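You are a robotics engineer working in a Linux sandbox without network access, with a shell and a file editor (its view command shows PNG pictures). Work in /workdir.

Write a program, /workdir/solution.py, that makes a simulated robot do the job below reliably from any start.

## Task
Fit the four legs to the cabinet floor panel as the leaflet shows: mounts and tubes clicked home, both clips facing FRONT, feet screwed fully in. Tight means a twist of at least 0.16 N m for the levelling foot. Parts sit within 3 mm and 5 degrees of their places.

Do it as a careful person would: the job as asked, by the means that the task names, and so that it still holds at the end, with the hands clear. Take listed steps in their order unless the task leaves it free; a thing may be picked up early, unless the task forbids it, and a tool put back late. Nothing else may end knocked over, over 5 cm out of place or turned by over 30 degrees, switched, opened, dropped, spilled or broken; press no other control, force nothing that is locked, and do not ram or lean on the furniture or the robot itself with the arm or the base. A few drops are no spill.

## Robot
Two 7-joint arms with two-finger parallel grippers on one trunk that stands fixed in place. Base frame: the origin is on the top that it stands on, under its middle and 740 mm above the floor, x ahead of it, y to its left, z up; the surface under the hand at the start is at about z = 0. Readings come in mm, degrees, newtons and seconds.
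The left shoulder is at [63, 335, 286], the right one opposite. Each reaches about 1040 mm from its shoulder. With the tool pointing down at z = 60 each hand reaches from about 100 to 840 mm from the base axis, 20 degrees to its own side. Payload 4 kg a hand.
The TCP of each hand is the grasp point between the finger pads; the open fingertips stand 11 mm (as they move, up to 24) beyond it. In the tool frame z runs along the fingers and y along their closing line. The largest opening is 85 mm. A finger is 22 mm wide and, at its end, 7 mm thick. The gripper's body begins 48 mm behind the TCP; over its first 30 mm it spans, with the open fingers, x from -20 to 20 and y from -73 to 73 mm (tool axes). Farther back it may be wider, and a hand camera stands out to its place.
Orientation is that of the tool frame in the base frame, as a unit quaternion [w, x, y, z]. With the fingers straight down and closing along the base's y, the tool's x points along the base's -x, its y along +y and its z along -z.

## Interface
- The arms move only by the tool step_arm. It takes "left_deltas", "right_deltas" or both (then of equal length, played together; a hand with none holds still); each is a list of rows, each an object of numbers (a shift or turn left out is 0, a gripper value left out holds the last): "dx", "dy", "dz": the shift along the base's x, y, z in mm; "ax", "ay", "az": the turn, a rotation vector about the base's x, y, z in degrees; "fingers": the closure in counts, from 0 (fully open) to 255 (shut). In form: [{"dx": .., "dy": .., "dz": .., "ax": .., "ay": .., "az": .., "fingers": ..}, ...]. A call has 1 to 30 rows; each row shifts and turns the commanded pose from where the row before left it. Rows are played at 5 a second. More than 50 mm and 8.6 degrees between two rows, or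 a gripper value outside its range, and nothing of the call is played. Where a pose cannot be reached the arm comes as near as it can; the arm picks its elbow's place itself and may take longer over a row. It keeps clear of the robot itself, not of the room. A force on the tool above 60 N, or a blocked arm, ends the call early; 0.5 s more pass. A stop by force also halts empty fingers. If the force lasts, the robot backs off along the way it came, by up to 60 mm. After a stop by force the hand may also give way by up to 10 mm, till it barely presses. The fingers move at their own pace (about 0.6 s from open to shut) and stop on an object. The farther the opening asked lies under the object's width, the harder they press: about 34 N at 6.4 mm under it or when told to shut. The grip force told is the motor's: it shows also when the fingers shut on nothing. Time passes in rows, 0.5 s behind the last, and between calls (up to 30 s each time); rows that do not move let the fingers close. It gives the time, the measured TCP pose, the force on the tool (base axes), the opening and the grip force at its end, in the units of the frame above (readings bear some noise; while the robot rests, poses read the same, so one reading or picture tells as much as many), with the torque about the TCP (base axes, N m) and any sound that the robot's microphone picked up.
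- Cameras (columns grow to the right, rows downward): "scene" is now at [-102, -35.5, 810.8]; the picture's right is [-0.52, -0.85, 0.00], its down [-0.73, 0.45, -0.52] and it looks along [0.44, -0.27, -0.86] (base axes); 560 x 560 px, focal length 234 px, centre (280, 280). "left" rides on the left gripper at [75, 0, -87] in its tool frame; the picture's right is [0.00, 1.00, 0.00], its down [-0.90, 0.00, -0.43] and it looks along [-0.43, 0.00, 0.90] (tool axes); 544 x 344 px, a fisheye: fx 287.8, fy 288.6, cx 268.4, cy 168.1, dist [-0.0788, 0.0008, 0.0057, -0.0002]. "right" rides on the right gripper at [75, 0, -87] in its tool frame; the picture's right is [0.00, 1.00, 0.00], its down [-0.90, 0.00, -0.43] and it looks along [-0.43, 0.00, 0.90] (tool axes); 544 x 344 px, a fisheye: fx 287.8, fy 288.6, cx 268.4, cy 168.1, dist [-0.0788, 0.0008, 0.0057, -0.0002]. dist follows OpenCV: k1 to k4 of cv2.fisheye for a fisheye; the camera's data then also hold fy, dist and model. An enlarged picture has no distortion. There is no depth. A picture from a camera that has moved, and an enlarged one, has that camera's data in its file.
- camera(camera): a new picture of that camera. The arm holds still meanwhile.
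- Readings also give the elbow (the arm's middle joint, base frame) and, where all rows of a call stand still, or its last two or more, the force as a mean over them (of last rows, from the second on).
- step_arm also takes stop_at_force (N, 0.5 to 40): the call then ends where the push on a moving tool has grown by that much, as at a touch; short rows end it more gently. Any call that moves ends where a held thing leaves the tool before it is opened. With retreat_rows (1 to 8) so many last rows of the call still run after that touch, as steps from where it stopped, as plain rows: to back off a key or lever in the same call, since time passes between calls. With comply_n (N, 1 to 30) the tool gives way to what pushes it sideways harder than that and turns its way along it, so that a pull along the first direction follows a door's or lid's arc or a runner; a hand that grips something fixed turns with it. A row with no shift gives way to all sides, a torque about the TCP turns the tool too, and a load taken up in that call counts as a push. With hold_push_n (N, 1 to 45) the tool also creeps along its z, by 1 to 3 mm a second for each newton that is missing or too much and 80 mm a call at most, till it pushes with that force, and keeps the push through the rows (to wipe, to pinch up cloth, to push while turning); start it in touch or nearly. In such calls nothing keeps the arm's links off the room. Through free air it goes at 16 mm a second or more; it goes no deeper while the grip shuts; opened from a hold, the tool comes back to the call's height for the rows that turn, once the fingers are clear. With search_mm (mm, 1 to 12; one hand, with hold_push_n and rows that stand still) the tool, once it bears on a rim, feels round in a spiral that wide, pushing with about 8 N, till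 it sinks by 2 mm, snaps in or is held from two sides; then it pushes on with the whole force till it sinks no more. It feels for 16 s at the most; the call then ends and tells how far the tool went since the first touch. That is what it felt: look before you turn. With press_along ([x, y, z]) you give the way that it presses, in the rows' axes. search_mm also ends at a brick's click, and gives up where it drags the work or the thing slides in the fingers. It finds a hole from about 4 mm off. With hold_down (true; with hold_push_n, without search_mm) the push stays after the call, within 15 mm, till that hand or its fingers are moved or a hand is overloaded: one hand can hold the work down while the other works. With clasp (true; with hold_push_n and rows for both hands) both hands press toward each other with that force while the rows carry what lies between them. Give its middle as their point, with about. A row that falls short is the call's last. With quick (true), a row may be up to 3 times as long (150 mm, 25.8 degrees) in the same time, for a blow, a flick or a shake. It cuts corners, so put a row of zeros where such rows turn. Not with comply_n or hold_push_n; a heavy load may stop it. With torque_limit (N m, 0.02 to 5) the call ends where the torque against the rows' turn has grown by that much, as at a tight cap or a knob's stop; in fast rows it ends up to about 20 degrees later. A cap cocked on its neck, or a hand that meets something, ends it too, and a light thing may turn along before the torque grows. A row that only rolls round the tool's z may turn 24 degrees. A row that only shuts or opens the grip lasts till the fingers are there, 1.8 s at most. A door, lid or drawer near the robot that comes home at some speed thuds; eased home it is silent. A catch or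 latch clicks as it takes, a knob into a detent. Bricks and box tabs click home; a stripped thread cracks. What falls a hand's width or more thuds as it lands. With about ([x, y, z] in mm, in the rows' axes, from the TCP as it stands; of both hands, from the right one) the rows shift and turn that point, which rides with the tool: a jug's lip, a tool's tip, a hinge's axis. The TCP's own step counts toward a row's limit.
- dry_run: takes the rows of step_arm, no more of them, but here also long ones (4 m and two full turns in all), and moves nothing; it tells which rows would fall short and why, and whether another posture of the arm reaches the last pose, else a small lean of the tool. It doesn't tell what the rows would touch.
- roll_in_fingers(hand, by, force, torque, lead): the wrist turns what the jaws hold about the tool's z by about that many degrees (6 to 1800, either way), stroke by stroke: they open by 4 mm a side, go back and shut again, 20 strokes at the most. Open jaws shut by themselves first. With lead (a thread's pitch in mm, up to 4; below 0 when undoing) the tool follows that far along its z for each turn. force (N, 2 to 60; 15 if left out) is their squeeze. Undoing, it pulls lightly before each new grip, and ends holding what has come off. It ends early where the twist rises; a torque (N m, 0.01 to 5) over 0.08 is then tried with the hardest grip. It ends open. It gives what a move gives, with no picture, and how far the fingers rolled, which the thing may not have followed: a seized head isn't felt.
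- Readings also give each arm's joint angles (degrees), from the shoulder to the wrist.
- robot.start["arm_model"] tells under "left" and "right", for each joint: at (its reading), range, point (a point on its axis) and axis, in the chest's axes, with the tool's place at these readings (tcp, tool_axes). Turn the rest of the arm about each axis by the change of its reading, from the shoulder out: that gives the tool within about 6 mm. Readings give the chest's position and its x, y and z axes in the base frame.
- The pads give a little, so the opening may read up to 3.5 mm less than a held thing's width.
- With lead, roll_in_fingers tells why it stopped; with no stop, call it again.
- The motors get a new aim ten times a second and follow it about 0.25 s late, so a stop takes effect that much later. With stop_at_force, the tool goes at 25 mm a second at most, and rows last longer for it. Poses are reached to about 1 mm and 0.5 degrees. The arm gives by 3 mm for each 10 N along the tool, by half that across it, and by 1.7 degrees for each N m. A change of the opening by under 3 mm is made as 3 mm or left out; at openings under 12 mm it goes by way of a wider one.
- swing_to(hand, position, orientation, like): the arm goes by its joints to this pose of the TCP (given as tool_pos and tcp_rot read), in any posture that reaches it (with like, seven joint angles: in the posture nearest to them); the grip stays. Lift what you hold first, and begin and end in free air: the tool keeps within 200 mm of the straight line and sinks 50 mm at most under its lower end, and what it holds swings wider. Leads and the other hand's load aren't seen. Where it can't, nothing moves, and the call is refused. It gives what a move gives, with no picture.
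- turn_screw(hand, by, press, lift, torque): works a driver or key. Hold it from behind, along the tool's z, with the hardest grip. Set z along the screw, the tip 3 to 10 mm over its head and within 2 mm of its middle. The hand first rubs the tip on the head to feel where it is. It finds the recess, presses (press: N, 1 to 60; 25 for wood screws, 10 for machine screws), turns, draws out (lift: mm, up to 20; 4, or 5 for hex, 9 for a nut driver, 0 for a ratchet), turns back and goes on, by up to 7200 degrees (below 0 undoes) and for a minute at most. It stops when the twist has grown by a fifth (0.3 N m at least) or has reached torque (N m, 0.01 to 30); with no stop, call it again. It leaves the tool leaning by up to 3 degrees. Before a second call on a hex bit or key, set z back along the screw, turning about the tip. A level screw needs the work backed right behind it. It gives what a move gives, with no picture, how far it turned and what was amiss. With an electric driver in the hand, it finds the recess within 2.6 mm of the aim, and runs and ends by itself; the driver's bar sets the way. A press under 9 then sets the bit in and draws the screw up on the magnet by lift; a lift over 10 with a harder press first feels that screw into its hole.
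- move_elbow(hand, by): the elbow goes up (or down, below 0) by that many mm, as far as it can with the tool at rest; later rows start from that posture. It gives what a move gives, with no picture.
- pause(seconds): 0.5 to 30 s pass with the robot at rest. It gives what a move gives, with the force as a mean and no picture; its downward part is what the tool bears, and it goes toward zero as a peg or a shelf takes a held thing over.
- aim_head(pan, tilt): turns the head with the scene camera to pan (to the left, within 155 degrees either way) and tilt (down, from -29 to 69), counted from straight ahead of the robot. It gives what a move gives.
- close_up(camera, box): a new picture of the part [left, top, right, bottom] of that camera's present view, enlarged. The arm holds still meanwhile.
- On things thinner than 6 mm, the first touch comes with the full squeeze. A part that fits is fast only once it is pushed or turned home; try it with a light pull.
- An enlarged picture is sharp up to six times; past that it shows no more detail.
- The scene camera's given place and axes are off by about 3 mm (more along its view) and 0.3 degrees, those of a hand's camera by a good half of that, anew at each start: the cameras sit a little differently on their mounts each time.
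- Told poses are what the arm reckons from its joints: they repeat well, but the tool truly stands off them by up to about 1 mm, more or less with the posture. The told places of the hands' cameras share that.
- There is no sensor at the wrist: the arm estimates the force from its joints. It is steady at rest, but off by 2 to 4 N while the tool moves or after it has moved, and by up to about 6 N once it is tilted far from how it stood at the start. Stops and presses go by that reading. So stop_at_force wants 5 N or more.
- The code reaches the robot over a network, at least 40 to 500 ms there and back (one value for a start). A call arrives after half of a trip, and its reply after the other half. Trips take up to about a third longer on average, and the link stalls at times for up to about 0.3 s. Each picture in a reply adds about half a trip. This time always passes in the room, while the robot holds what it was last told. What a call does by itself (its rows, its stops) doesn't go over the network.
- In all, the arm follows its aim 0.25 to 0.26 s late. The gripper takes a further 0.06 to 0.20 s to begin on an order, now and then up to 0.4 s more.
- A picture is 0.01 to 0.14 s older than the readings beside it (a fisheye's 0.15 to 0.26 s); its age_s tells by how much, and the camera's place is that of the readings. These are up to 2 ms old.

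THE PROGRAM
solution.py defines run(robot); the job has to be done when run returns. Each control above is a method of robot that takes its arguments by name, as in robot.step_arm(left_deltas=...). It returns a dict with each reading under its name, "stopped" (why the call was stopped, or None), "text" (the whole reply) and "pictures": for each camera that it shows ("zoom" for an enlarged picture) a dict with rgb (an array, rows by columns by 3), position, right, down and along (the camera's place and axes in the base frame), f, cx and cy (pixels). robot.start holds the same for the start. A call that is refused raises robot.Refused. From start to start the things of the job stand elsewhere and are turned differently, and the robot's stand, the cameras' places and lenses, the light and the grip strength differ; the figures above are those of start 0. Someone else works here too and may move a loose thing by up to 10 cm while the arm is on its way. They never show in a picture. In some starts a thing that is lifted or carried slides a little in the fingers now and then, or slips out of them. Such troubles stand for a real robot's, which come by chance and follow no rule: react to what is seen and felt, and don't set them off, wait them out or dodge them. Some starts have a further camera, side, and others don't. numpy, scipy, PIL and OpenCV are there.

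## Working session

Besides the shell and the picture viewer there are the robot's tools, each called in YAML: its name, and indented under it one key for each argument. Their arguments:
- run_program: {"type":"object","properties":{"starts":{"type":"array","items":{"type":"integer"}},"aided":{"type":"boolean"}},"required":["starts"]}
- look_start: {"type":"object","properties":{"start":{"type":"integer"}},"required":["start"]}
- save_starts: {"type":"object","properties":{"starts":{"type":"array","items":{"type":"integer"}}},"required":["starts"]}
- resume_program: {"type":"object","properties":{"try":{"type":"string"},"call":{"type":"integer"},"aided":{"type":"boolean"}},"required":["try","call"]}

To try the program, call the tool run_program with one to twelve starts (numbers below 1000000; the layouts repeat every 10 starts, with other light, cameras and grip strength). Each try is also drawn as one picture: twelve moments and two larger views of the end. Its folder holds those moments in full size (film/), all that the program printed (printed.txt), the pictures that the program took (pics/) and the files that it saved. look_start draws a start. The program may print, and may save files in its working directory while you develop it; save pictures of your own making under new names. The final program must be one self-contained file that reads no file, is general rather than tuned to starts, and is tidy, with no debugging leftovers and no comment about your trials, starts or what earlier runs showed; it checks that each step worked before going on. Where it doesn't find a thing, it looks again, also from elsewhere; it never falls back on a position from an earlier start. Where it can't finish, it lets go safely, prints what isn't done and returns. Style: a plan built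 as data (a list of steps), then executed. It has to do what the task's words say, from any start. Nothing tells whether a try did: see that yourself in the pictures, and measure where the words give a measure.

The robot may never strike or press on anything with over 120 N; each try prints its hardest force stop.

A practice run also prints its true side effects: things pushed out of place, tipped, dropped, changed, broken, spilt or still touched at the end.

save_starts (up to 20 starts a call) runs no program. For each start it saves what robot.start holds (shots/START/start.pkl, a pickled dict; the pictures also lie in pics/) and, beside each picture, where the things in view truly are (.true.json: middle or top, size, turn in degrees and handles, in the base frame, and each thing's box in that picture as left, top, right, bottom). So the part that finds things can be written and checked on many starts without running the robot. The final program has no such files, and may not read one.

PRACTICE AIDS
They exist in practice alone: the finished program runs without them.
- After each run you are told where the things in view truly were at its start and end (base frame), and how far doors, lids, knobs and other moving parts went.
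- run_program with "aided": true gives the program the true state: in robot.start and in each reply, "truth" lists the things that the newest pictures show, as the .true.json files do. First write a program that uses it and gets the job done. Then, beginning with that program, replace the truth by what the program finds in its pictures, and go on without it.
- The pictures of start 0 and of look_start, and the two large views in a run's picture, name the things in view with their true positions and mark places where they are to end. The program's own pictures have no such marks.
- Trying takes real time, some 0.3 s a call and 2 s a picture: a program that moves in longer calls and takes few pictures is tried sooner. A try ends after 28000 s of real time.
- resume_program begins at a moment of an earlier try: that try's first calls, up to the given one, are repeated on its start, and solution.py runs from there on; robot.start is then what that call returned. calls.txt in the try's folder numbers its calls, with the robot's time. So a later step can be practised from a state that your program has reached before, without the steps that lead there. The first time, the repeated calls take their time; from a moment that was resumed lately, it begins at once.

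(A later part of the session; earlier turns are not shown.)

```bash
cd /workdir/dev && cat x_log.py && sed -n 280,400p src/f_job.py && cat sq.sh rec.sh build.sh
```

```text
import time as _t, traceback as _tb, pickle as _pk
np.set_printoptions(suppress=True,precision=1,linewidth=220)
_F=open('log.txt','a'); _J=[None]
def _show(T): return np.r_[T[:3,3],angles(T)]
def _log(*a):
    _F.write('%6.1f '%_J[0].link.readings['clock']+' '.join(str(x) for x in a)+'\n'); _F.flush()
def _truth(p,r=70):
    return ' '.join('%s(%d,%d,%d)%d/%d'%(t['name'][-4:],*t['centre'],t['yaw'],t['tilt']) for t in _J[0].link.readings.get('truth',[]) if 'centre' in t and np.hypot(t['centre'][0]-p[0],t['centre'][1]-p[1])<r and t['name'][-4:] in('ount','tube','clip','foot'))
_init=Job.__init__
def _i(self,robot): _init(self,robot); _J[0]=self; self.link.n=0; self.link.sounds=[]
Job.__init__=_i
_call=Link.call
def _c(self,control,**kw):
    r=_call(self,control,**kw); self.n+=1
    a=_J[0].arm; o={k[:9]:(round(v,2) if isinstance(v,float) else v) for k,v in kw.items() if not k.endswith('deltas') and k not in('press_along','position','orientation','like')}
    heard=[l for l in r['text'].splitlines() if l.startswith('heard')]
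    self.sounds+=[h[7:] for h in heard]
    if control not in('close_up','camera'):
        rows=kw.get(a.name+'_deltas',[])
        _log('  #%d'%self.n,control[:4],a.name[0],len(rows),o or '',_show(a.pose@FINGERS_DOWN),'F',np.array(a.reading('ft_force')),'T',[round(x,2) for x in a.reading('torque')],'w',a.reading('width'),int(a.reading('finger_force')),'J',*[int(x) for x in a.reading('joint angles')],(r['stopped'] or '')[:70],'OOR' if 'out of reach' in r['text'] else '',*heard,_truth(a.pose[:3,3],45))
    return r
Link.call=_c
_LF=[]
_fit=refit
def refit(views,shape,*a,**k):
    r=_fit(views,shape,*a,**k); _LF.append((views[0],shape,r)); return r
def _pack(v): return dict(pose=v.pose,picture={a:b for a,b in v.picture.items() if a!='rgb'},jpg=cv2.imencode('.png',v.picture['rgb'])[1],blockers=[(([k.name for k in KINDS if k.shape is s]+['finger'])[0],p) for s,p in v.blockers if s is not LEAFLET and len(s.solids)>1],leaflet=_J[0].world.leaflet)
_locate=locate
def locate(views,kind,place,floor):
    t=_t.time(); r=_locate(views,kind,place,floor); j=_J[0]
    _pk.dump(dict(views=[_pack(v) for v in views],kind=kind.name,place=place,floor=floor,fit=r,truth=j.link.readings.get('truth')),open('l%03d.pkl'%j.link.n,'wb'))
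    _log('locate',kind.name,place,'->',Part(kind,r[0]).middle,'lean %.0f score %.2f %.0fs'%(lean_of(r[0]),r[1],_t.time()-t),_truth(place,50)); return r
_ginit=Ground.__init__; _blobs=Ground.blobs
def _gi(self,view,kind,centre,half): _ginit(self,view,kind,centre,half); self.args=view,kind,centre,half
def _b(self):
    r=_blobs(self); j=_J[0]; view,kind,centre,half=self.args
    _pk.dump(dict(views=[_pack(view)],kind=kind.name,place=centre,half=half,leaflet=j.world.leaflet,truth=j.link.readings.get('truth')),open('f%03d_%d.pkl'%(j.link.n,_t.time()*10%1000),'wb'))
    _log('blobs',kind.name,*['%d,%d/%.0f'%(*p[:2],j.world.remoteness(p,centre)) for p in sorted(r,key=lambda p:j.world.remoteness(p,centre))[:5]]); return r
Ground.__init__=_gi; Ground.blobs=_b
def _keep(tag):
    if not _LF: return ''
    v,s,(p,sc,n)=max(_LF,key=lambda x:x[2][1]); k=_J[0].link.n
    im=(255*(v.picture['rgb']/255.)**0.7).astype(np.uint8)[:,:,::-1].copy()
    rows,px,_=v.edges(s,p)
    for r,q in zip(rows,px): cv2.circle(im,(int(q[0]*16),int(q[1]*16)),18,[(0,255,0),(0,0,255),(255,128,0)][int(r[9])],-1,cv2.LINE_AA,4)
    cv2.imwrite('o%03d_%s.jpg'%(k,tag),im)
    _pk.dump(dict(pose=v.pose,picture={a:b for a,b in v.picture.items() if a!='rgb'},jpg=cv2.imencode('.png',v.picture['rgb'])[1],tool=_J[0].arm.pose,width=_J[0].arm.width,fit=p,truth=_J[0].link.readings.get('truth'),score=sc,kind=[k.name+w for k in KINDS for w,x in(('',k.shape),('_standing',k.standing)) if x is s][:1],load=_J[0].arm.load and _J[0].arm.load[1]),open('v%03d_%s.pkl'%(k,tag),'wb'))
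    return 'score %.2f n %d'%(sc,n)
def _wrap(cls,name,after=None,keep=False):
    f=getattr(cls,name)
    def g(self,*a,**k):
        _LF.clear(); job=_J[0]
        if not after: _log(name.upper(),*[getattr(x,'name',x if isinstance(x,str) else '') for x in a])
        try: r=f(self,*a,**k)
        except Trouble as e:
            _log(name,'TROUBLE',e,_keep(name) if keep else ''); raise
        if after: _log(name,after(job,r,*a),_keep(name) if keep else '')
        return r
    setattr(cls,name,g); return f,g
_wrap(Job,'sight',lambda j,r,s,g,*a:'None' if r is None else '%s d %s'%(_show(r),difference(g,r)),True)
_wrap(Job,'sight_load',lambda j,r,*a:'%s contact %s'%(j.held.kind.name,np.r_[apply(FINGERS_DOWN@j.arm.load[1],j.held.kind.grip.centre),angles(inverse(FINGERS_DOWN@j.arm.load[1]))]),True)
_wrap(Job,'calibrate',lambda j,r,*a:j.arm.mounting[:3,3])
_wrap(Job,'choose',lambda j,r,*a:'%s %s grasp %s cost %.1f'%(r[1][1].name,_show(r[0].pose),angles(r[1][2]@FINGERS_DOWN),r[1][0]))
_wrap(Job,'stroke',lambda j,r,s,*a:'%s turned %.0f %s'%(r,s.turned,a))
_wrap(World,'take_in',lambda j,r,*a:' '.join('%s%d'%(k.name[0],k.count-j.world.missing(k)) for k in KINDS))
_wrap(Job,'face_clip',lambda j,r,s:'yaw %.1f'%wrap(yaw_of(_LF[-1][2][0])-yaw_of(s.pose)),True)
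for _n in('look_round','turn_over','set_aside','lay_down'): _wrap(Job,_n)
def _step(title,f):
    def g(job,*a):
        _log('=====',title,'call',job.link.n); f(job,*a)
        if f is Job.survey: _log(' '.join('%s(%d,%d,%d)'%(p.kind.name[0],*p.pose[:3,3]) for p in job.world.loose))
    return g
PLAN=[(t,_step(t,f),a) for t,f,a in PLAN]
_run=run
_said=[]
_print=print
def print(*a):
    t=' '.join(map(str,a))
    if t.startswith('Not done'): t=t[:50]
    if t not in _said: _said.append(t); _print(t)
def run(robot):
    t0=_t.time()
    try: _run(robot)
    except Exception: print(_tb.format_exc()[-700:])
    j=_J[0]; print('sim %.0f real %.0f calls %d'%(j.link.readings['clock'],_t.time()-t0,j.link.n),''.join(s[0] for s in j.link.sounds))
        costs = barring(cost(arm, poses @ grasp, grip.opening, self.world.obstacles(part), -1.5))
        if np.isinf(costs).all():
            raise Trouble(f"there is no place for the {part.kind.name}")
        return poses.reshape(-1, 4, 4)[np.argmin(costs + np.minimum(prospects, 1000)[:, None])]

    # ------------------------------------------------------------ picking and setting down

    def pick(self, kind, site):
        """Takes a part in the grip that fits it; a part that lies ill for that is turned over."""
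        if not self.world.lying(kind):
            self.look_round(kind, site.pose[:3, 3])
        if not self.world.lying(kind):
            raise Trouble(f"no {kind.name} was found")
        part, (awkward, arm, grasp) = self.choose(self.world.lying(kind), site)
        part.tries += 1
        if awkward >= BARRED:
            self.turn_over(part, site)
            raise Trouble(f"the {kind.name} could not be gripped for fitting as it lay")
        self.take(part, arm, kind.grip, grasp)
        self.sight_load(first=True)

    def turn_over(self, part, site):
        """Takes a part in any way that it can be taken and lays it down so that it suits better."""
        places, prospects, onward = self.regrasps(part.kind, site, part)
        things, best = self.world.things(part.middle, 250), (np.inf,)
        for (arm, wide), rest in onward.items():
            for grip, tightness in ((wide, 0), (wide.narrow(), 6)):
                grasps = grip.choices(ALL_TILTS)[2]
                costs = barring(cost(arm, part.pose @ grasps, grip.opening, self.world.fixtures(), -1)) + tightness + rest
                for index in np.flatnonzero(costs < best[0]):
                    gap = passing(part.pose @ grasps[index], hand_balls(grip.opening), things) + 1
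                    best = min(best, (costs[index] + barring(crowding(gap)), arm, grip, grasps[index]), key=FIRST)
        if len(best) > 1:
            place = self.resting_place(part, *best[1:], places, prospects)
            self.take(part, *best[1:])
            self.lay_down(place)
        elif self.world.lying(part.kind) == [part]:
            self.drag(part)

    def touch(self, name, spot, opening, obstacles, shift=(0, 0, 0)):
        """Sets the fingertips down on a thing, such that they can go on by a shift; tells whether they met it."""
        yaws, tilts = (values.ravel() for values in np.meshgrid(np.arange(0, 360, 15), TILTS))
        poses = tool(spot, yaws, tilts) @ frame(np.outer(np.sign(tilts), (-10, 0, 0)) - tip_reach(opening) * UP)
        ways = frame(np.linspace(5 * UP, 5 * UP + shift, 5)) @ poses[:, None]
        arm, index = self.cheapest(f"the {name} cannot be reached", lambda arm: (
            cost(arm, ways, opening, obstacles).max(1) + abs(tilts) / 4))
        self.travel(raised(poses[index], 20), opening)
        return bool(arm.move(raised(poses[index], -14), mm=2, stop_at_force=6))

    def drag(self, part):
        """Slides a part that the fingers cannot get round to where they can, with their tips on its top."""
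        shape, grip, obstacles = part.kind.shape, part.kind.grip, self.world.obstacles(part)
        heights = apply(part.pose, shape.corners)[:, 2]
        walls = [wall[:6] + [900, 0] for wall in obstacles if wall[6] > heights.min() + 5]
        core = apply(part.pose, shape.corners - np.clip(shape.corners - shape.middle, -5, 5))
        core = np.c_[core[:, :2], np.tile((45, 0), (len(core), 1))]
        shifts = apply(frame(yaw=np.arange(0, 360, 3)), np.outer(np.arange(0, 300, 20), (1, 0, 0)))
        gaps = np.array([clearance(frame(way), core, walls) for way in shifts])
        shifts = np.unique(shifts[np.minimum.accumulate(gaps, 1) > 0], axis=0)
        grasps = part.pose @ grip.choices(ALL_TILTS)[2]
        grasps, balls = grasps[np.argsort(lean_of(grasps @ FINGERS_DOWN))[:40]], hand_balls(grip.opening)
        rooms = np.array([clearance(shifted(grasps, shift), balls, obstacles).max() for shift in shifts])
        if not np.any(rooms > 0):
            raise Trouble(f"the {part.kind.name} cannot be reached")
        shift = shifts[np.argmax(np.minimum(rooms, 4) - apart(frame(part.middle + shifts), self.world.panel) / 100)]
        if self.touch(part.kind.name, np.r_[part.middle[:2], heights.max()], 0, obstacles, shift):
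            self.arm.move(shifted(self.arm.pose, shift), mm=5, hold_push_n=6, press_along=DOWN)
        self.arm.move(raised(self.arm.pose, ABOVE), mm=10)
        self.world.loose.remove(part)
        self.find_again(part.kind, part.middle + shift, part.tries)

    def take(self, part, arm, grip, grasp):
        """Looks at a part once more, grips it and lifts it."""
        kind, upright = part.kind, lean_of(part.pose) < 10
        self.use(arm)
        self.travel(raised(part.pose @ grasp, ABOVE), grip.opening)
        alike = kind is TUBE and upright or kind is FOOT and abs(part.pose[2, 2]) > 0.98
        spread = [2, 2, 5 if kind is FOOT and upright else 1, 0.01, 0.01, 0.01 if alike else 6]
        pose = self.sight(kind.standing if upright else kind.fallen, part.pose, spread, 14, 0.45 if upright else 0.35)
        if pose is None:
            self.world.loose.remove(part)
            self.look_round(kind, part.middle)
            raise Trouble(f"the {kind.name} was not where it had been seen")
        part.pose = pose
        goal = pose @ grasp
        arm.move(raised(goal, ABOVE - 10), rest=0)
        stop = arm.move(goal, mm=5, stop_at_force=12)
        if not stop:
            arm.settle(goal, 0.8)
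            arm.grip(0)
        self.world.loose.remove(part)
        self.held, self.hold, arm.load = part, grip, (kind.shape, inverse(arm.pose) @ pose)
        if stop or abs(arm.width - grip.width + 0.7) > 3:
            self.let_go(ABOVE)
            self.find_again(kind, part.middle, part.tries)
            raise Trouble(f"the fingers missed the {kind.name}")
        arm.move(raised(arm.pose, 40), mm=8)
        self.check_hold()

    def find_again(self, kind, place, tries=0):
        if self.inspect(kind, place):
            self.world.loose[-1].tries = tries
        else:
            self.look_round(kind, place)

    def lay_down(self, pose):
        """Sets the held part down at a pose and sees how it has come to lie."""
        arm, kind = self.arm, self.held.kind
        goal = pose @ inverse(arm.load[1])
        self.travel(raised(goal, 40))
        arm.move(raised(goal, 8), mm=8, stop_at_force=8)
        arm.move(raised(goal, -4), mm=1.5, stop_at_force=6)
        self.let_go(ABOVE)
        self.find_again(kind, Part(kind, pose).middle)

    def set_aside(self, site):
        """Lays the held part on the panel, so that it can be gripped anew."""
        places, prospects, _ = self.regrasps(self.held.kind, site)
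        self.lay_down(self.resting_place(self.held, self.arm, self.hold, inverse(self.arm.load[1]), places, prospects))

    def let_go(self, height):
#!/bin/bash
sed "s/ \+/ /g; s/\[ /[/g; s/'//g; s/ step//; s/, press_along: \[0, 0, -1\]//; s/stopped in row \([0-9]*\)[^:]*: the force on the tool changed.*pose now l[a-z]*/STOP\1/; s/stopped in row \([0-9]*\)[^:]*: the torque grew[^(]*  */TSTOP\1 /; s/stop_at_force/saf/; s/sight_load/L/; s/ contact//; s/score/s/; s/^.*016_start//; s/log.txt.//" | cut -c1-${1:-170}
#!/bin/bash
# rec.sh run start [lines]
grep -E "INJECT|blobs|locate|TROUBLE|OOR|TURN_OVER|SET_AS|stopped in.*force on the tool above|slipped|sight None" /workdir/runs/$1_start$2/log.txt | /workdir/dev/sq.sh ${4:-140} | uniq -f1 | sed 's/^ *[0-9.]* //' | head -${3:-30}
#!/bin/bash
# build.sh [extra.py ...]: concatenates the sources and extras into solution.py
cd /workdir/dev
cat src/[a-y]_*.py "$@" > /workdir/solution.py
python3 -m py_compile /workdir/solution.py && wc -l /workdir/solution.py
```

run_program:
  starts: [10,11,12,13,14,15,16,17,18,19]
  aided: true

```text
start 10: the program ran to its end; ended at 1923 s after 1088 calls; force stops 0; side effects: none; picture: runs/050_start10/film.png
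truly, at the start (base frame, mm): toe kick clip middle [449.0, -88.0, 14.0], turned -73.0 degrees; toe kick clip middle [540.0, -42.0, 14.0], turned -130.0 degrees; leg mount middle [299.0, -49.0, 28.0], turned 25.0 degrees; leg tube middle [439.0, -572.0, 55.0], turned -91.0 degrees; levelling foot middle [570.0, -625.0, 22.0], turned -86.0 degrees; leg mount middle [266.0, 24.0, 28.0], turned 25.0 degrees; leg tube middle [359.0, -570.0, 55.0], turned -91.0 degrees; levelling foot middle [20.0, -577.0, 22.0], turned 55.0 degrees; leg mount middle [195.0, -96.0, 28.0], turned 25.0 degrees; leg tube middle [279.0, -568.0, 55.0], turned -91.0 degrees; levelling foot middle [278.0, -648.0, 30.0], turned -91.0 degrees; leg mount middle [162.0, -24.0, 28.0], turned 25.0 degrees; leg tube middle [199.0, -567.0, 55.0], turned -91.0 degrees; levelling foot middle [108.0, -489.0, 22.0], turned -23.0 degrees; drilled block middle [318.0, -609.0, 15.0], turned -91.0 degrees; drilled board middle [231.0, -36.0, 10.0], turned -65.0 degrees
truly, at the end (base frame, mm): toe kick clip middle [242.0, -426.0, 62.0], turned -89.0 degrees; toe kick clip middle [241.0, -236.0, 62.0], turned -89.0 degrees; leg mount middle [407.0, -236.0, 28.0], turned -90.0 degrees; leg tube middle [407.0, -426.0, 73.0], turned -93.0 degrees; levelling foot middle [407.0, -236.0, 119.0], turned -43.0 degrees; leg mount middle [407.0, -426.0, 28.0], turned -91.0 degrees; leg tube middle [247.0, -426.0, 73.0], turned 178.0 degrees; levelling foot middle [247.0, -236.0, 119.0], turned 173.0 degrees; leg mount middle [247.0, -426.0, 28.0], turned 90.0 degrees; leg tube middle [407.0, -236.0, 73.0], turned -1.0 degrees; levelling foot middle [407.0, -426.0, 118.0], turned -48.0 degrees; leg mount middle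 [247.0, -236.0, 28.0], turned 90.0 degrees; leg tube middle [247.0, -236.0, 73.0], turned -2.0 degrees; levelling foot middle [247.0, -426.0, 119.0], turned 20.0 degrees; leaflet middle [603.0, 553.0, 133.0], turned -90.0 degrees; drilled block middle [318.0, -609.0, 15.0], turned -91.0 degrees
All four legs are fitted.
sim 1923 real 985 calls 1088 ssssssssps

start 11: the program ran to its end; ended at 1993 s after 1105 calls; force stops 0; side effects: none; picture: runs/050_start11/film.png
truly, at the start (base frame, mm): toe kick clip middle [443.0, 50.0, 14.0], turned -88.0 degrees; toe kick clip middle [567.0, 95.0, 14.0], turned -99.0 degrees; leg mount middle [338.0, 97.0, 28.0], turned 32.0 degrees; leg tube middle [479.0, -389.0, 55.0], turned -85.0 degrees; levelling foot middle [568.0, -456.0, 22.0], turned 107.0 degrees; leg mount middle [296.0, 165.0, 28.0], turned 32.0 degrees; leg tube middle [399.0, -397.0, 55.0], turned -85.0 degrees; levelling foot middle [407.0, -476.0, 30.0], turned -85.0 degrees; leg mount middle [241.0, 37.0, 28.0], turned 32.0 degrees; leg tube middle [320.0, -404.0, 55.0], turned -85.0 degrees; levelling foot middle [327.0, -484.0, 30.0], turned -85.0 degrees; leg mount middle [199.0, 106.0, 28.0], turned 32.0 degrees; leg tube middle [240.0, -412.0, 55.0], turned -85.0 degrees; levelling foot middle [124.0, -470.0, 22.0], turned 44.0 degrees; leaflet middle [654.0, -180.0, 133.0], turned -90.0 degrees; drilled block middle [363.0, -440.0, 15.0], turned -85.0 degrees
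truly, at the end (base frame, mm): toe kick clip middle [292.0, -84.0, 62.0], turned -89.0 degrees; toe kick clip middle [292.0, -274.0, 62.0], turned -89.0 degrees; leg mount middle [297.0, -274.0, 28.0], turned -90.0 degrees; leg tube middle [296.0, -84.0, 73.0], turned -1.0 degrees; levelling foot middle [457.0, -84.0, 119.0], turned 157.0 degrees; leg mount middle [457.0, -274.0, 28.0], turned -90.0 degrees; leg tube middle [457.0, -274.0, 73.0], turned -92.0 degrees; levelling foot middle [296.0, -84.0, 119.0], turned -11.0 degrees; leg mount middle [296.0, -84.0, 28.0], turned -90.0 degrees; leg tube middle [457.0, -84.0, 73.0], turned -2.0 degrees; levelling foot middle [457.0, -274.0, 119.0], turned -57.0 degrees; leg mount middle [457.0, -84.0, 28.0], turned -90.0 degrees; leg tube middle [297.0, -274.0, 73.0], turned -2.0 degrees; levelling foot middle [297.0, -274.0, 119.0], turned 118.0 degrees; beaded slat middle [245.0, 388.0, 15.0], turned -89.0 degrees; beaded slat middle [315.0, 386.0, 15.0], turned -91.0 degrees
click the back left mount home: the mount slipped out of the fingers
set the back left foot in: the foot was not where it had been seen
All four legs are fitted.
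sim 1993 real 1040 calls 1105 ssssssssps

start 12: the program ran to its end; ended at 1870 s after 1105 calls; force stops 0; side effects: none; picture: runs/050_start12/film.png
truly, at the start (base frame, mm): toe kick clip middle [474.0, 140.0, 14.0], turned -79.0 degrees; toe kick clip middle [538.0, 237.0, 14.0], turned -77.0 degrees; leg mount middle [376.0, 174.0, 28.0], turned -2.0 degrees; leg tube middle [456.0, -325.0, 55.0], turned -96.0 degrees; levelling foot middle [589.0, -361.0, 22.0], turned 108.0 degrees; leg mount middle [379.0, 253.0, 28.0], turned -2.0 degrees; leg tube middle [377.0, -316.0, 55.0], turned -96.0 degrees; levelling foot middle [368.0, -396.0, 30.0], turned -96.0 degrees; leg mount middle [262.0, 178.0, 28.0], turned -2.0 degrees; leg tube middle [297.0, -308.0, 55.0], turned -96.0 degrees; levelling foot middle [289.0, -388.0, 30.0], turned -96.0 degrees; leg mount middle [265.0, 258.0, 28.0], turned -2.0 degrees; leg tube middle [218.0, -300.0, 55.0], turned -96.0 degrees; levelling foot middle [209.0, -379.0, 30.0], turned -96.0 degrees; cabinet floor panel middle [370.0, -80.0, 10.0], turned -90.0 degrees; leaflet middle [642.0, -34.0, 133.0], turned -91.0 degrees
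truly, at the end (base frame, mm): toe kick clip middle [292.0, -174.0, 62.0], turned -91.0 degrees; toe kick clip middle [292.0, 16.0, 62.0], turned -89.0 degrees; leg mount middle [296.0, 16.0, 28.0], turned -90.0 degrees; leg tube middle [296.0, 16.0, 73.0], turned -1.0 degrees; levelling foot middle [296.0, 16.0, 119.0], turned -174.0 degrees; leg mount middle [296.0, -174.0, 28.0], turned 89.0 degrees; leg tube middle [457.0, -174.0, 73.0], turned -92.0 degrees; levelling foot middle [456.0, 16.0, 119.0], turned -37.0 degrees; leg mount middle [457.0, -174.0, 28.0], turned -90.0 degrees; leg tube middle [456.0, 16.0, 73.0], turned -92.0 degrees; levelling foot middle [296.0, -174.0, 118.0], turned -53.0 degrees; leg mount middle [456.0, 16.0, 28.0], turned -90.0 degrees; leg tube middle [296.0, -174.0, 73.0], turned -93.0 degrees; levelling foot middle [457.0, -174.0, 118.0], turned -68.0 degrees; beaded slat middle [245.0, 488.0, 15.0], turned -89.0 degrees; beaded slat middle [315.0, 486.0, 15.0], turned -91.0 degrees
set the front left foot in: the fingers missed the foot
All four legs are fitted.
sim 1870 real 976 calls 1105 ssssssssps

start 13: the program ran to its end; ended at 2336 s after 1266 calls; force stops 0; side effects: none; picture: runs/050_start13/film.png
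truly, at the start (base frame, mm): toe kick clip middle [368.0, 25.0, 14.0], turned -92.0 degrees; toe kick clip middle [479.0, 79.0, 14.0], turned -83.0 degrees; leg mount middle [260.0, 24.0, 28.0], turned 14.0 degrees; leg tube middle [439.0, -442.0, 55.0], turned -88.0 degrees; levelling foot middle [118.0, -430.0, 22.0], turned 83.0 degrees; leg mount middle [240.0, 102.0, 28.0], turned 14.0 degrees; leg tube middle [359.0, -445.0, 55.0], turned -88.0 degrees; levelling foot middle [571.0, -541.0, 22.0], turned 175.0 degrees; leg mount middle [149.0, -4.0, 28.0], turned 14.0 degrees; leg tube middle [279.0, -448.0, 55.0], turned -88.0 degrees; levelling foot middle [99.0, -525.0, 22.0], turned 123.0 degrees; leg mount middle [129.0, 73.0, 28.0], turned 14.0 degrees; leg tube middle [199.0, -450.0, 55.0], turned -88.0 degrees; levelling foot middle [425.0, -565.0, 22.0], turned -26.0 degrees; leaflet middle [604.0, -230.0, 133.0], turned -90.0 degrees; drilled block middle [320.0, -486.0, 15.0], turned -88.0 degrees
truly, at the end (base frame, mm): toe kick clip middle [241.0, -325.0, 63.0], turned -90.0 degrees; toe kick clip middle [242.0, -135.0, 62.0], turned -90.0 degrees; leg mount middle [247.0, -325.0, 29.0], turned -91.0 degrees; leg tube middle [407.0, -134.0, 73.0], turned -92.0 degrees; levelling foot middle [247.0, -325.0, 120.0], turned 141.0 degrees; leg mount middle [407.0, -325.0, 28.0], turned -90.0 degrees; leg tube middle [407.0, -325.0, 73.0], turned -91.0 degrees; levelling foot middle [407.0, -134.0, 118.0], turned -142.0 degrees; leg mount middle [407.0, -134.0, 28.0], turned -91.0 degrees; leg tube middle [247.0, -135.0, 73.0], turned -2.0 degrees; levelling foot middle [247.0, -135.0, 118.0], turned -117.0 degrees; leg mount middle [247.0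, -135.0, 28.0], turned 90.0 degrees; leg tube middle [247.0, -325.0, 74.0], turned -3.0 degrees; levelling foot middle [407.0, -325.0, 118.0], turned 3.0 degrees; beaded slat middle [265.0, 336.0, 15.0], turned -91.0 degrees; beaded slat middle [335.0, 338.0, 15.0], turned -89.0 degrees
slide the front right clip on: the clip did not go home
screw the front right foot tight: the foot is not tight yet
All four legs are fitted.
sim 2336 real 1262 calls 1266 sssssssspsp

start 14: the program ran to its end; ended at 2039 s after 1052 calls; force stops 0; side effects: none; picture: runs/050_start14/film.png
truly, at the start (base frame, mm): toe kick clip middle [382.0, -143.0, 14.0], turned -96.0 degrees; toe kick clip middle [482.0, -86.0, 14.0], turned -99.0 degrees; leg mount middle [288.0, -129.0, 28.0], turned 4.0 degrees; leg tube middle [409.0, -622.0, 55.0], turned -93.0 degrees; levelling foot middle [404.0, -702.0, 30.0], turned -93.0 degrees; leg mount middle [282.0, -49.0, 28.0], turned 4.0 degrees; leg tube middle [329.0, -617.0, 55.0], turned -93.0 degrees; levelling foot middle [-1.0, -607.0, 22.0], turned 75.0 degrees; leg mount middle [174.0, -137.0, 28.0], turned 4.0 degrees; leg tube middle [249.0, -613.0, 55.0], turned -93.0 degrees; levelling foot middle [91.0, -638.0, 22.0], turned -178.0 degrees; leg mount middle [168.0, -57.0, 28.0], turned 4.0 degrees; leg tube middle [169.0, -608.0, 55.0], turned -93.0 degrees; levelling foot middle [18.0, -439.0, 22.0], turned -1.0 degrees; cup hinge middle [431.0, 138.0, 42.0], turned -93.0 degrees; drilled block middle [287.0, -655.0, 15.0], turned -93.0 degrees
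truly, at the end (base frame, mm): toe kick clip middle [192.0, -286.0, 62.0], turned -88.0 degrees; toe kick clip middle [192.0, -476.0, 62.0], turned -90.0 degrees; leg mount middle [197.0, -286.0, 28.0], turned 90.0 degrees; leg tube middle [197.0, -286.0, 73.0], turned 89.0 degrees; levelling foot middle [356.0, -285.0, 119.0], turned -33.0 degrees; leg mount middle [356.0, -475.0, 28.0], turned -90.0 degrees; leg tube middle [356.0, -285.0, 73.0], turned -92.0 degrees; levelling foot middle [196.0, -475.0, 119.0], turned 118.0 degrees; leg mount middle [196.0, -475.0, 28.0], turned -91.0 degrees; leg tube middle [356.0, -475.0, 73.0], turned -2.0 degrees; levelling foot middle [356.0, -475.0, 119.0], turned -119.0 degrees; leg mount middle [356.0, -285.0, 28.0], turned -90.0 degrees; leg tube middle [196.0, -475.0, 73.0], turned -2.0 degrees; levelling foot middle [197.0, -286.0, 118.0], turned 134.0 degrees; leaflet middle [554.0, 503.0, 133.0], turned -90.0 degrees; drilled block middle [287.0, -655.0, 15.0], turned -93.0 degrees
click the front right mount home: the mount slipped out of the fingers
All four legs are fitted.
sim 2039 real 1033 calls 1052 ssstsssss

start 15: the program ran to its end; ended at 1960 s after 1065 calls; force stops 0; side effects: none; picture: runs/050_start15/film.png
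truly, at the start (base frame, mm): toe kick clip middle [456.0, 72.0, 14.0], turned -113.0 degrees; toe kick clip middle [383.0, 143.0, 14.0], turned -86.0 degrees; leg mount middle [229.0, 88.0, 28.0], turned 1.0 degrees; leg tube middle [453.0, -359.0, 55.0], turned -91.0 degrees; levelling foot middle [575.0, -415.0, 22.0], turned 121.0 degrees; leg mount middle [228.0, 168.0, 28.0], turned 1.0 degrees; leg tube middle [373.0, -358.0, 55.0], turned -91.0 degrees; levelling foot middle [373.0, -480.0, 22.0], turned -106.0 degrees; leg mount middle [115.0, 87.0, 28.0], turned 1.0 degrees; leg tube middle [293.0, -356.0, 55.0], turned -91.0 degrees; levelling foot middle [138.0, -186.0, 22.0], turned 87.0 degrees; leg mount middle [114.0, 167.0, 28.0], turned 1.0 degrees; leg tube middle [213.0, -355.0, 55.0], turned -91.0 degrees; levelling foot middle [74.0, -455.0, 22.0], turned 129.0 degrees; cabinet floor panel middle [320.0, -130.0, 10.0], turned -90.0 degrees; leaflet middle [604.0, -130.0, 133.0], turned -90.0 degrees
truly, at the end (base frame, mm): toe kick clip middle [242.0, -35.0, 62.0], turned -89.0 degrees; toe kick clip middle [242.0, -225.0, 62.0], turned -90.0 degrees; leg mount middle [406.0, -35.0, 28.0], turned -90.0 degrees; leg tube middle [406.0, -225.0, 73.0], turned -92.0 degrees; levelling foot middle [246.0, -35.0, 119.0], turned 179.0 degrees; leg mount middle [406.0, -225.0, 28.0], turned -90.0 degrees; leg tube middle [246.0, -35.0, 73.0], turned -1.0 degrees; levelling foot middle [406.0, -225.0, 119.0], turned -60.0 degrees; leg mount middle [246.0, -35.0, 28.0], turned 90.0 degrees; leg tube middle [246.0, -225.0, 73.0], turned -3.0 degrees; levelling foot middle [246.0, -225.0, 119.0], turned 83.0 degrees; leg mount middle [246.0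, -225.0, 28.0], turned 89.0 degrees; leg tube middle [406.0, -35.0, 73.0], turned -92.0 degrees; levelling foot middle [406.0, -35.0, 119.0], turned -37.0 degrees; beaded slat middle [265.0, 436.0, 15.0], turned -91.0 degrees; beaded slat middle [335.0, 438.0, 15.0], turned -89.0 degrees
slide the front right clip on: the clip slipped out of the fingers
All four legs are fitted.
sim 1960 real 1019 calls 1065 ssssssssps

start 16: the program ran to its end; ended at 2142 s after 1181 calls; force stops 0; side effects: none; picture: runs/050_start16/film.png
truly, at the start (base frame, mm): toe kick clip middle [469.0, 60.0, 14.0], turned -80.0 degrees; toe kick clip middle [498.0, 155.0, 14.0], turned -118.0 degrees; leg mount middle [357.0, 103.0, 28.0], turned 19.0 degrees; leg tube middle [495.0, -390.0, 55.0], turned -88.0 degrees; levelling foot middle [548.0, -471.0, 22.0], turned 100.0 degrees; leg mount middle [331.0, 178.0, 28.0], turned 19.0 degrees; leg tube middle [415.0, -393.0, 55.0], turned -88.0 degrees; levelling foot middle [418.0, -473.0, 30.0], turned -88.0 degrees; leg mount middle [249.0, 65.0, 28.0], turned 19.0 degrees; leg tube middle [335.0, -396.0, 55.0], turned -88.0 degrees; levelling foot middle [338.0, -476.0, 30.0], turned -88.0 degrees; leg mount middle [223.0, 141.0, 28.0], turned 19.0 degrees; leg tube middle [255.0, -399.0, 55.0], turned -88.0 degrees; levelling foot middle [77.0, -453.0, 22.0], turned 134.0 degrees; leaflet middle [650.0, -187.0, 133.0], turned -90.0 degrees; drilled block middle [377.0, -435.0, 15.0], turned -88.0 degrees
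truly, at the end (base frame, mm): toe kick clip middle [292.0, -84.0, 62.0], turned -89.0 degrees; toe kick clip middle [292.0, -274.0, 62.0], turned -89.0 degrees; leg mount middle [297.0, -274.0, 28.0], turned 90.0 degrees; leg tube middle [297.0, -84.0, 73.0], turned -1.0 degrees; levelling foot middle [457.0, -274.0, 119.0], turned 115.0 degrees; leg mount middle [457.0, -84.0, 28.0], turned -90.0 degrees; leg tube middle [457.0, -274.0, 73.0], turned -93.0 degrees; levelling foot middle [457.0, -84.0, 119.0], turned -30.0 degrees; leg mount middle [297.0, -84.0, 28.0], turned -90.0 degrees; leg tube middle [457.0, -84.0, 73.0], turned -1.0 degrees; levelling foot middle [297.0, -84.0, 119.0], turned -15.0 degrees; leg mount middle [457.0, -274.0, 28.0], turned -91.0 degrees; leg tube middle [297.0, -274.0, 73.0], turned -2.0 degrees; levelling foot middle [297.0, -274.0, 119.0], turned -137.0 degrees; beaded slat middle [245.0, 388.0, 15.0], turned -89.0 degrees; beaded slat middle [315.0, 386.0, 15.0], turned -91.0 degrees
slide the front right clip on: the clip did not go home
set the back right foot in: the foot was not where it had been seen
All four legs are fitted.
sim 2142 real 1136 calls 1181 ssssssssps

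start 17: the program ran to its end; ended at 1805 s after 1079 calls; force stops 0; side effects: none; picture: runs/050_start17/film.png
truly, at the start (base frame, mm): toe kick clip middle [452.0, -99.0, 14.0], turned -72.0 degrees; toe kick clip middle [459.0, -4.0, 14.0], turned -116.0 degrees; leg mount middle [345.0, -85.0, 28.0], turned 2.0 degrees; leg tube middle [449.0, -555.0, 55.0], turned -93.0 degrees; levelling foot middle [557.0, -594.0, 22.0], turned -124.0 degrees; leg mount middle [342.0, -5.0, 28.0], turned 2.0 degrees; leg tube middle [369.0, -551.0, 55.0], turned -93.0 degrees; levelling foot middle [58.0, -569.0, 22.0], turned -65.0 degrees; leg mount middle [231.0, -90.0, 28.0], turned 2.0 degrees; leg tube middle [289.0, -547.0, 55.0], turned -93.0 degrees; levelling foot middle [119.0, -655.0, 22.0], turned -158.0 degrees; leg mount middle [228.0, -10.0, 28.0], turned 2.0 degrees; leg tube middle [210.0, -543.0, 55.0], turned -93.0 degrees; levelling foot middle [80.0, -463.0, 22.0], turned 180.0 degrees; drilled board middle [286.0, -47.0, 10.0], turned -88.0 degrees; drilled block middle [327.0, -589.0, 15.0], turned -93.0 degrees
truly, at the end (base frame, mm): toe kick clip middle [243.0, -236.0, 62.0], turned -90.0 degrees; toe kick clip middle [241.0, -426.0, 62.0], turned -90.0 degrees; leg mount middle [247.0, -426.0, 28.0], turned -90.0 degrees; leg tube middle [407.0, -426.0, 73.0], turned -92.0 degrees; levelling foot middle [407.0, -236.0, 119.0], turned -81.0 degrees; leg mount middle [407.0, -426.0, 28.0], turned -90.0 degrees; leg tube middle [407.0, -236.0, 73.0], turned -92.0 degrees; levelling foot middle [247.0, -426.0, 119.0], turned -6.0 degrees; leg mount middle [247.0, -236.0, 28.0], turned 90.0 degrees; leg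 tube middle [247.0, -236.0, 73.0], turned -2.0 degrees; levelling foot middle [407.0, -426.0, 119.0], turned -98.0 degrees; leg mount middle [407.0, -236.0, 28.0], turned -90.0 degrees; leg tube middle [247.0, -426.0, 73.0], turned -92.0 degrees; levelling foot middle [247.0, -236.0, 119.0], turned -77.0 degrees; leaflet middle [603.0, 553.0, 133.0], turned -90.0 degrees; drilled block middle [327.0, -589.0, 15.0], turned -93.0 degrees
All four legs are fitted.
sim 1805 real 940 calls 1079 ssssssss

start 18: the program ran to its end; ended at 2238 s after 1221 calls; force stops 0; side effects: none; picture: runs/050_start18/film.png
truly, at the start (base frame, mm): toe kick clip middle [433.0, 50.0, 14.0], turned -97.0 degrees; toe kick clip middle [592.0, 126.0, 14.0], turned -73.0 degrees; leg mount middle [312.0, 76.0, 28.0], turned 4.0 degrees; leg tube middle [490.0, -402.0, 55.0], turned -90.0 degrees; levelling foot middle [580.0, -506.0, 22.0], turned 127.0 degrees; leg mount middle [306.0, 155.0, 28.0], turned 4.0 degrees; leg tube middle [410.0, -401.0, 55.0], turned -90.0 degrees; levelling foot middle [410.0, -481.0, 30.0], turned -90.0 degrees; leg mount middle [198.0, 67.0, 28.0], turned 4.0 degrees; leg tube middle [330.0, -401.0, 55.0], turned -90.0 degrees; levelling foot middle [330.0, -481.0, 30.0], turned -90.0 degrees; leg mount middle [192.0, 147.0, 28.0], turned 4.0 degrees; leg tube middle [250.0, -401.0, 55.0], turned -90.0 degrees; levelling foot middle [169.0, -418.0, 22.0], turned -164.0 degrees; drilled block middle [370.0, -441.0, 15.0], turned -90.0 degrees; leaflet middle [654.0, -180.0, 133.0], turned -90.0 degrees
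truly, at the end (base frame, mm): toe kick clip middle [292.0, -84.0, 62.0], turned -89.0 degrees; toe kick clip middle [292.0, -274.0, 62.0], turned -89.0 degrees; leg mount middle [297.0, -274.0, 28.0], turned -90.0 degrees; leg tube middle [457.0, -274.0, 73.0], turned -92.0 degrees; levelling foot middle [457.0, -84.0, 119.0], turned 171.0 degrees; leg mount middle [457.0, -84.0, 28.0], turned -90.0 degrees; leg tube middle [297.0, -84.0, 73.0], turned -2.0 degrees; levelling foot middle [297.0, -84.0, 119.0], turned -25.0 degrees; leg mount middle [457.0, -274.0, 28.0], turned -90.0 degrees; leg tube middle [457.0, -84.0, 73.0], turned -2.0 degrees; levelling foot middle [457.0, -274.0, 119.0], turned -47.0 degrees; leg mount middle [297.0, -84.0, 28.0], turned -90.0 degrees; leg tube middle [297.0, -274.0, 73.0], turned -92.0 degrees; levelling foot middle [297.0, -274.0, 119.0], turned -121.0 degrees; beaded slat middle [245.0, 388.0, 15.0], turned -89.0 degrees; beaded slat middle [315.0, 386.0, 15.0], turned -91.0 degrees
truly, parts that move: palm sander switch turns from 0 (shut) to 50 (open) degrees: -0 at the start, -0 to -0 on the way, -0 at the end
slide the front right clip on: the clip slipped out of the fingers
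set the front left foot in: the foot slipped out of the fingers
All four legs are fitted.
sim 2238 real 1179 calls 1221 ssssssss

start 19: the program ran to its end; ended at 2214 s after 1105 calls; force stops 0; side effects: none; picture: runs/050_start19/film.png
truly, at the start (base frame, mm): toe kick clip middle [398.0, -269.0, 14.0], turned -96.0 degrees; toe kick clip middle [464.0, -186.0, 14.0], turned -77.0 degrees; leg mount middle [238.0, -237.0, 28.0], turned -6.0 degrees; leg tube middle [390.0, -702.0, 55.0], turned -90.0 degrees; levelling foot middle [495.0, -775.0, 22.0], turned -43.0 degrees; leg mount middle [246.0, -157.0, 28.0], turned -6.0 degrees; leg tube middle [310.0, -702.0, 55.0], turned -90.0 degrees; levelling foot middle [71.0, -468.0, 22.0], turned -124.0 degrees; leg mount middle [125.0, -225.0, 28.0], turned -6.0 degrees; leg tube middle [230.0, -702.0, 55.0], turned -90.0 degrees; levelling foot middle [-3.0, -640.0, 22.0], turned -100.0 degrees; leg mount middle [133.0, -146.0, 28.0], turned -6.0 degrees; leg tube middle [150.0, -702.0, 55.0], turned -90.0 degrees; levelling foot middle [31.0, -772.0, 22.0], turned 102.0 degrees; battery pack middle [830.0, 20.0, 297.0], turned -130.0 degrees; bench driver middle [837.0, -170.0, 299.0], turned 0.0 degrees
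truly, at the end (base frame, mm): toe kick clip middle [191.0, -575.0, 62.0], turned -89.0 degrees; toe kick clip middle [192.0, -385.0, 62.0], turned -89.0 degrees; leg mount middle [356.0, -575.0, 28.0], turned -91.0 degrees; leg tube middle [196.0, -575.0, 73.0], turned 178.0 degrees; levelling foot middle [356.0, -575.0, 119.0], turned -45.0 degrees; leg mount middle [357.0, -385.0, 28.0], turned -90.0 degrees; leg tube middle [197.0, -385.0, 73.0], turned -2.0 degrees; levelling foot middle [197.0, -385.0, 118.0], turned -67.0 degrees; leg mount middle [197.0, -385.0, 28.0], turned -90.0 degrees; leg tube middle [357.0, -385.0, 73.0], turned -1.0 degrees; levelling foot middle [196.0, -575.0, 119.0], turned -56.0 degrees; leg mount middle [196.0, -575.0, 28.0], turned -90.0 degrees; leg tube middle [356.0, -575.0, 73.0], turned -92.0 degrees; levelling foot middle [357.0, -385.0, 119.0], turned -169.0 degrees; leaflet middle [554.0, 403.0, 133.0], turned -90.0 degrees; drilled block middle [270.0, -742.0, 15.0], turned -90.0 degrees
All four legs are fitted.
sim 2214 real 1120 calls 1105 sssssssspsps
```

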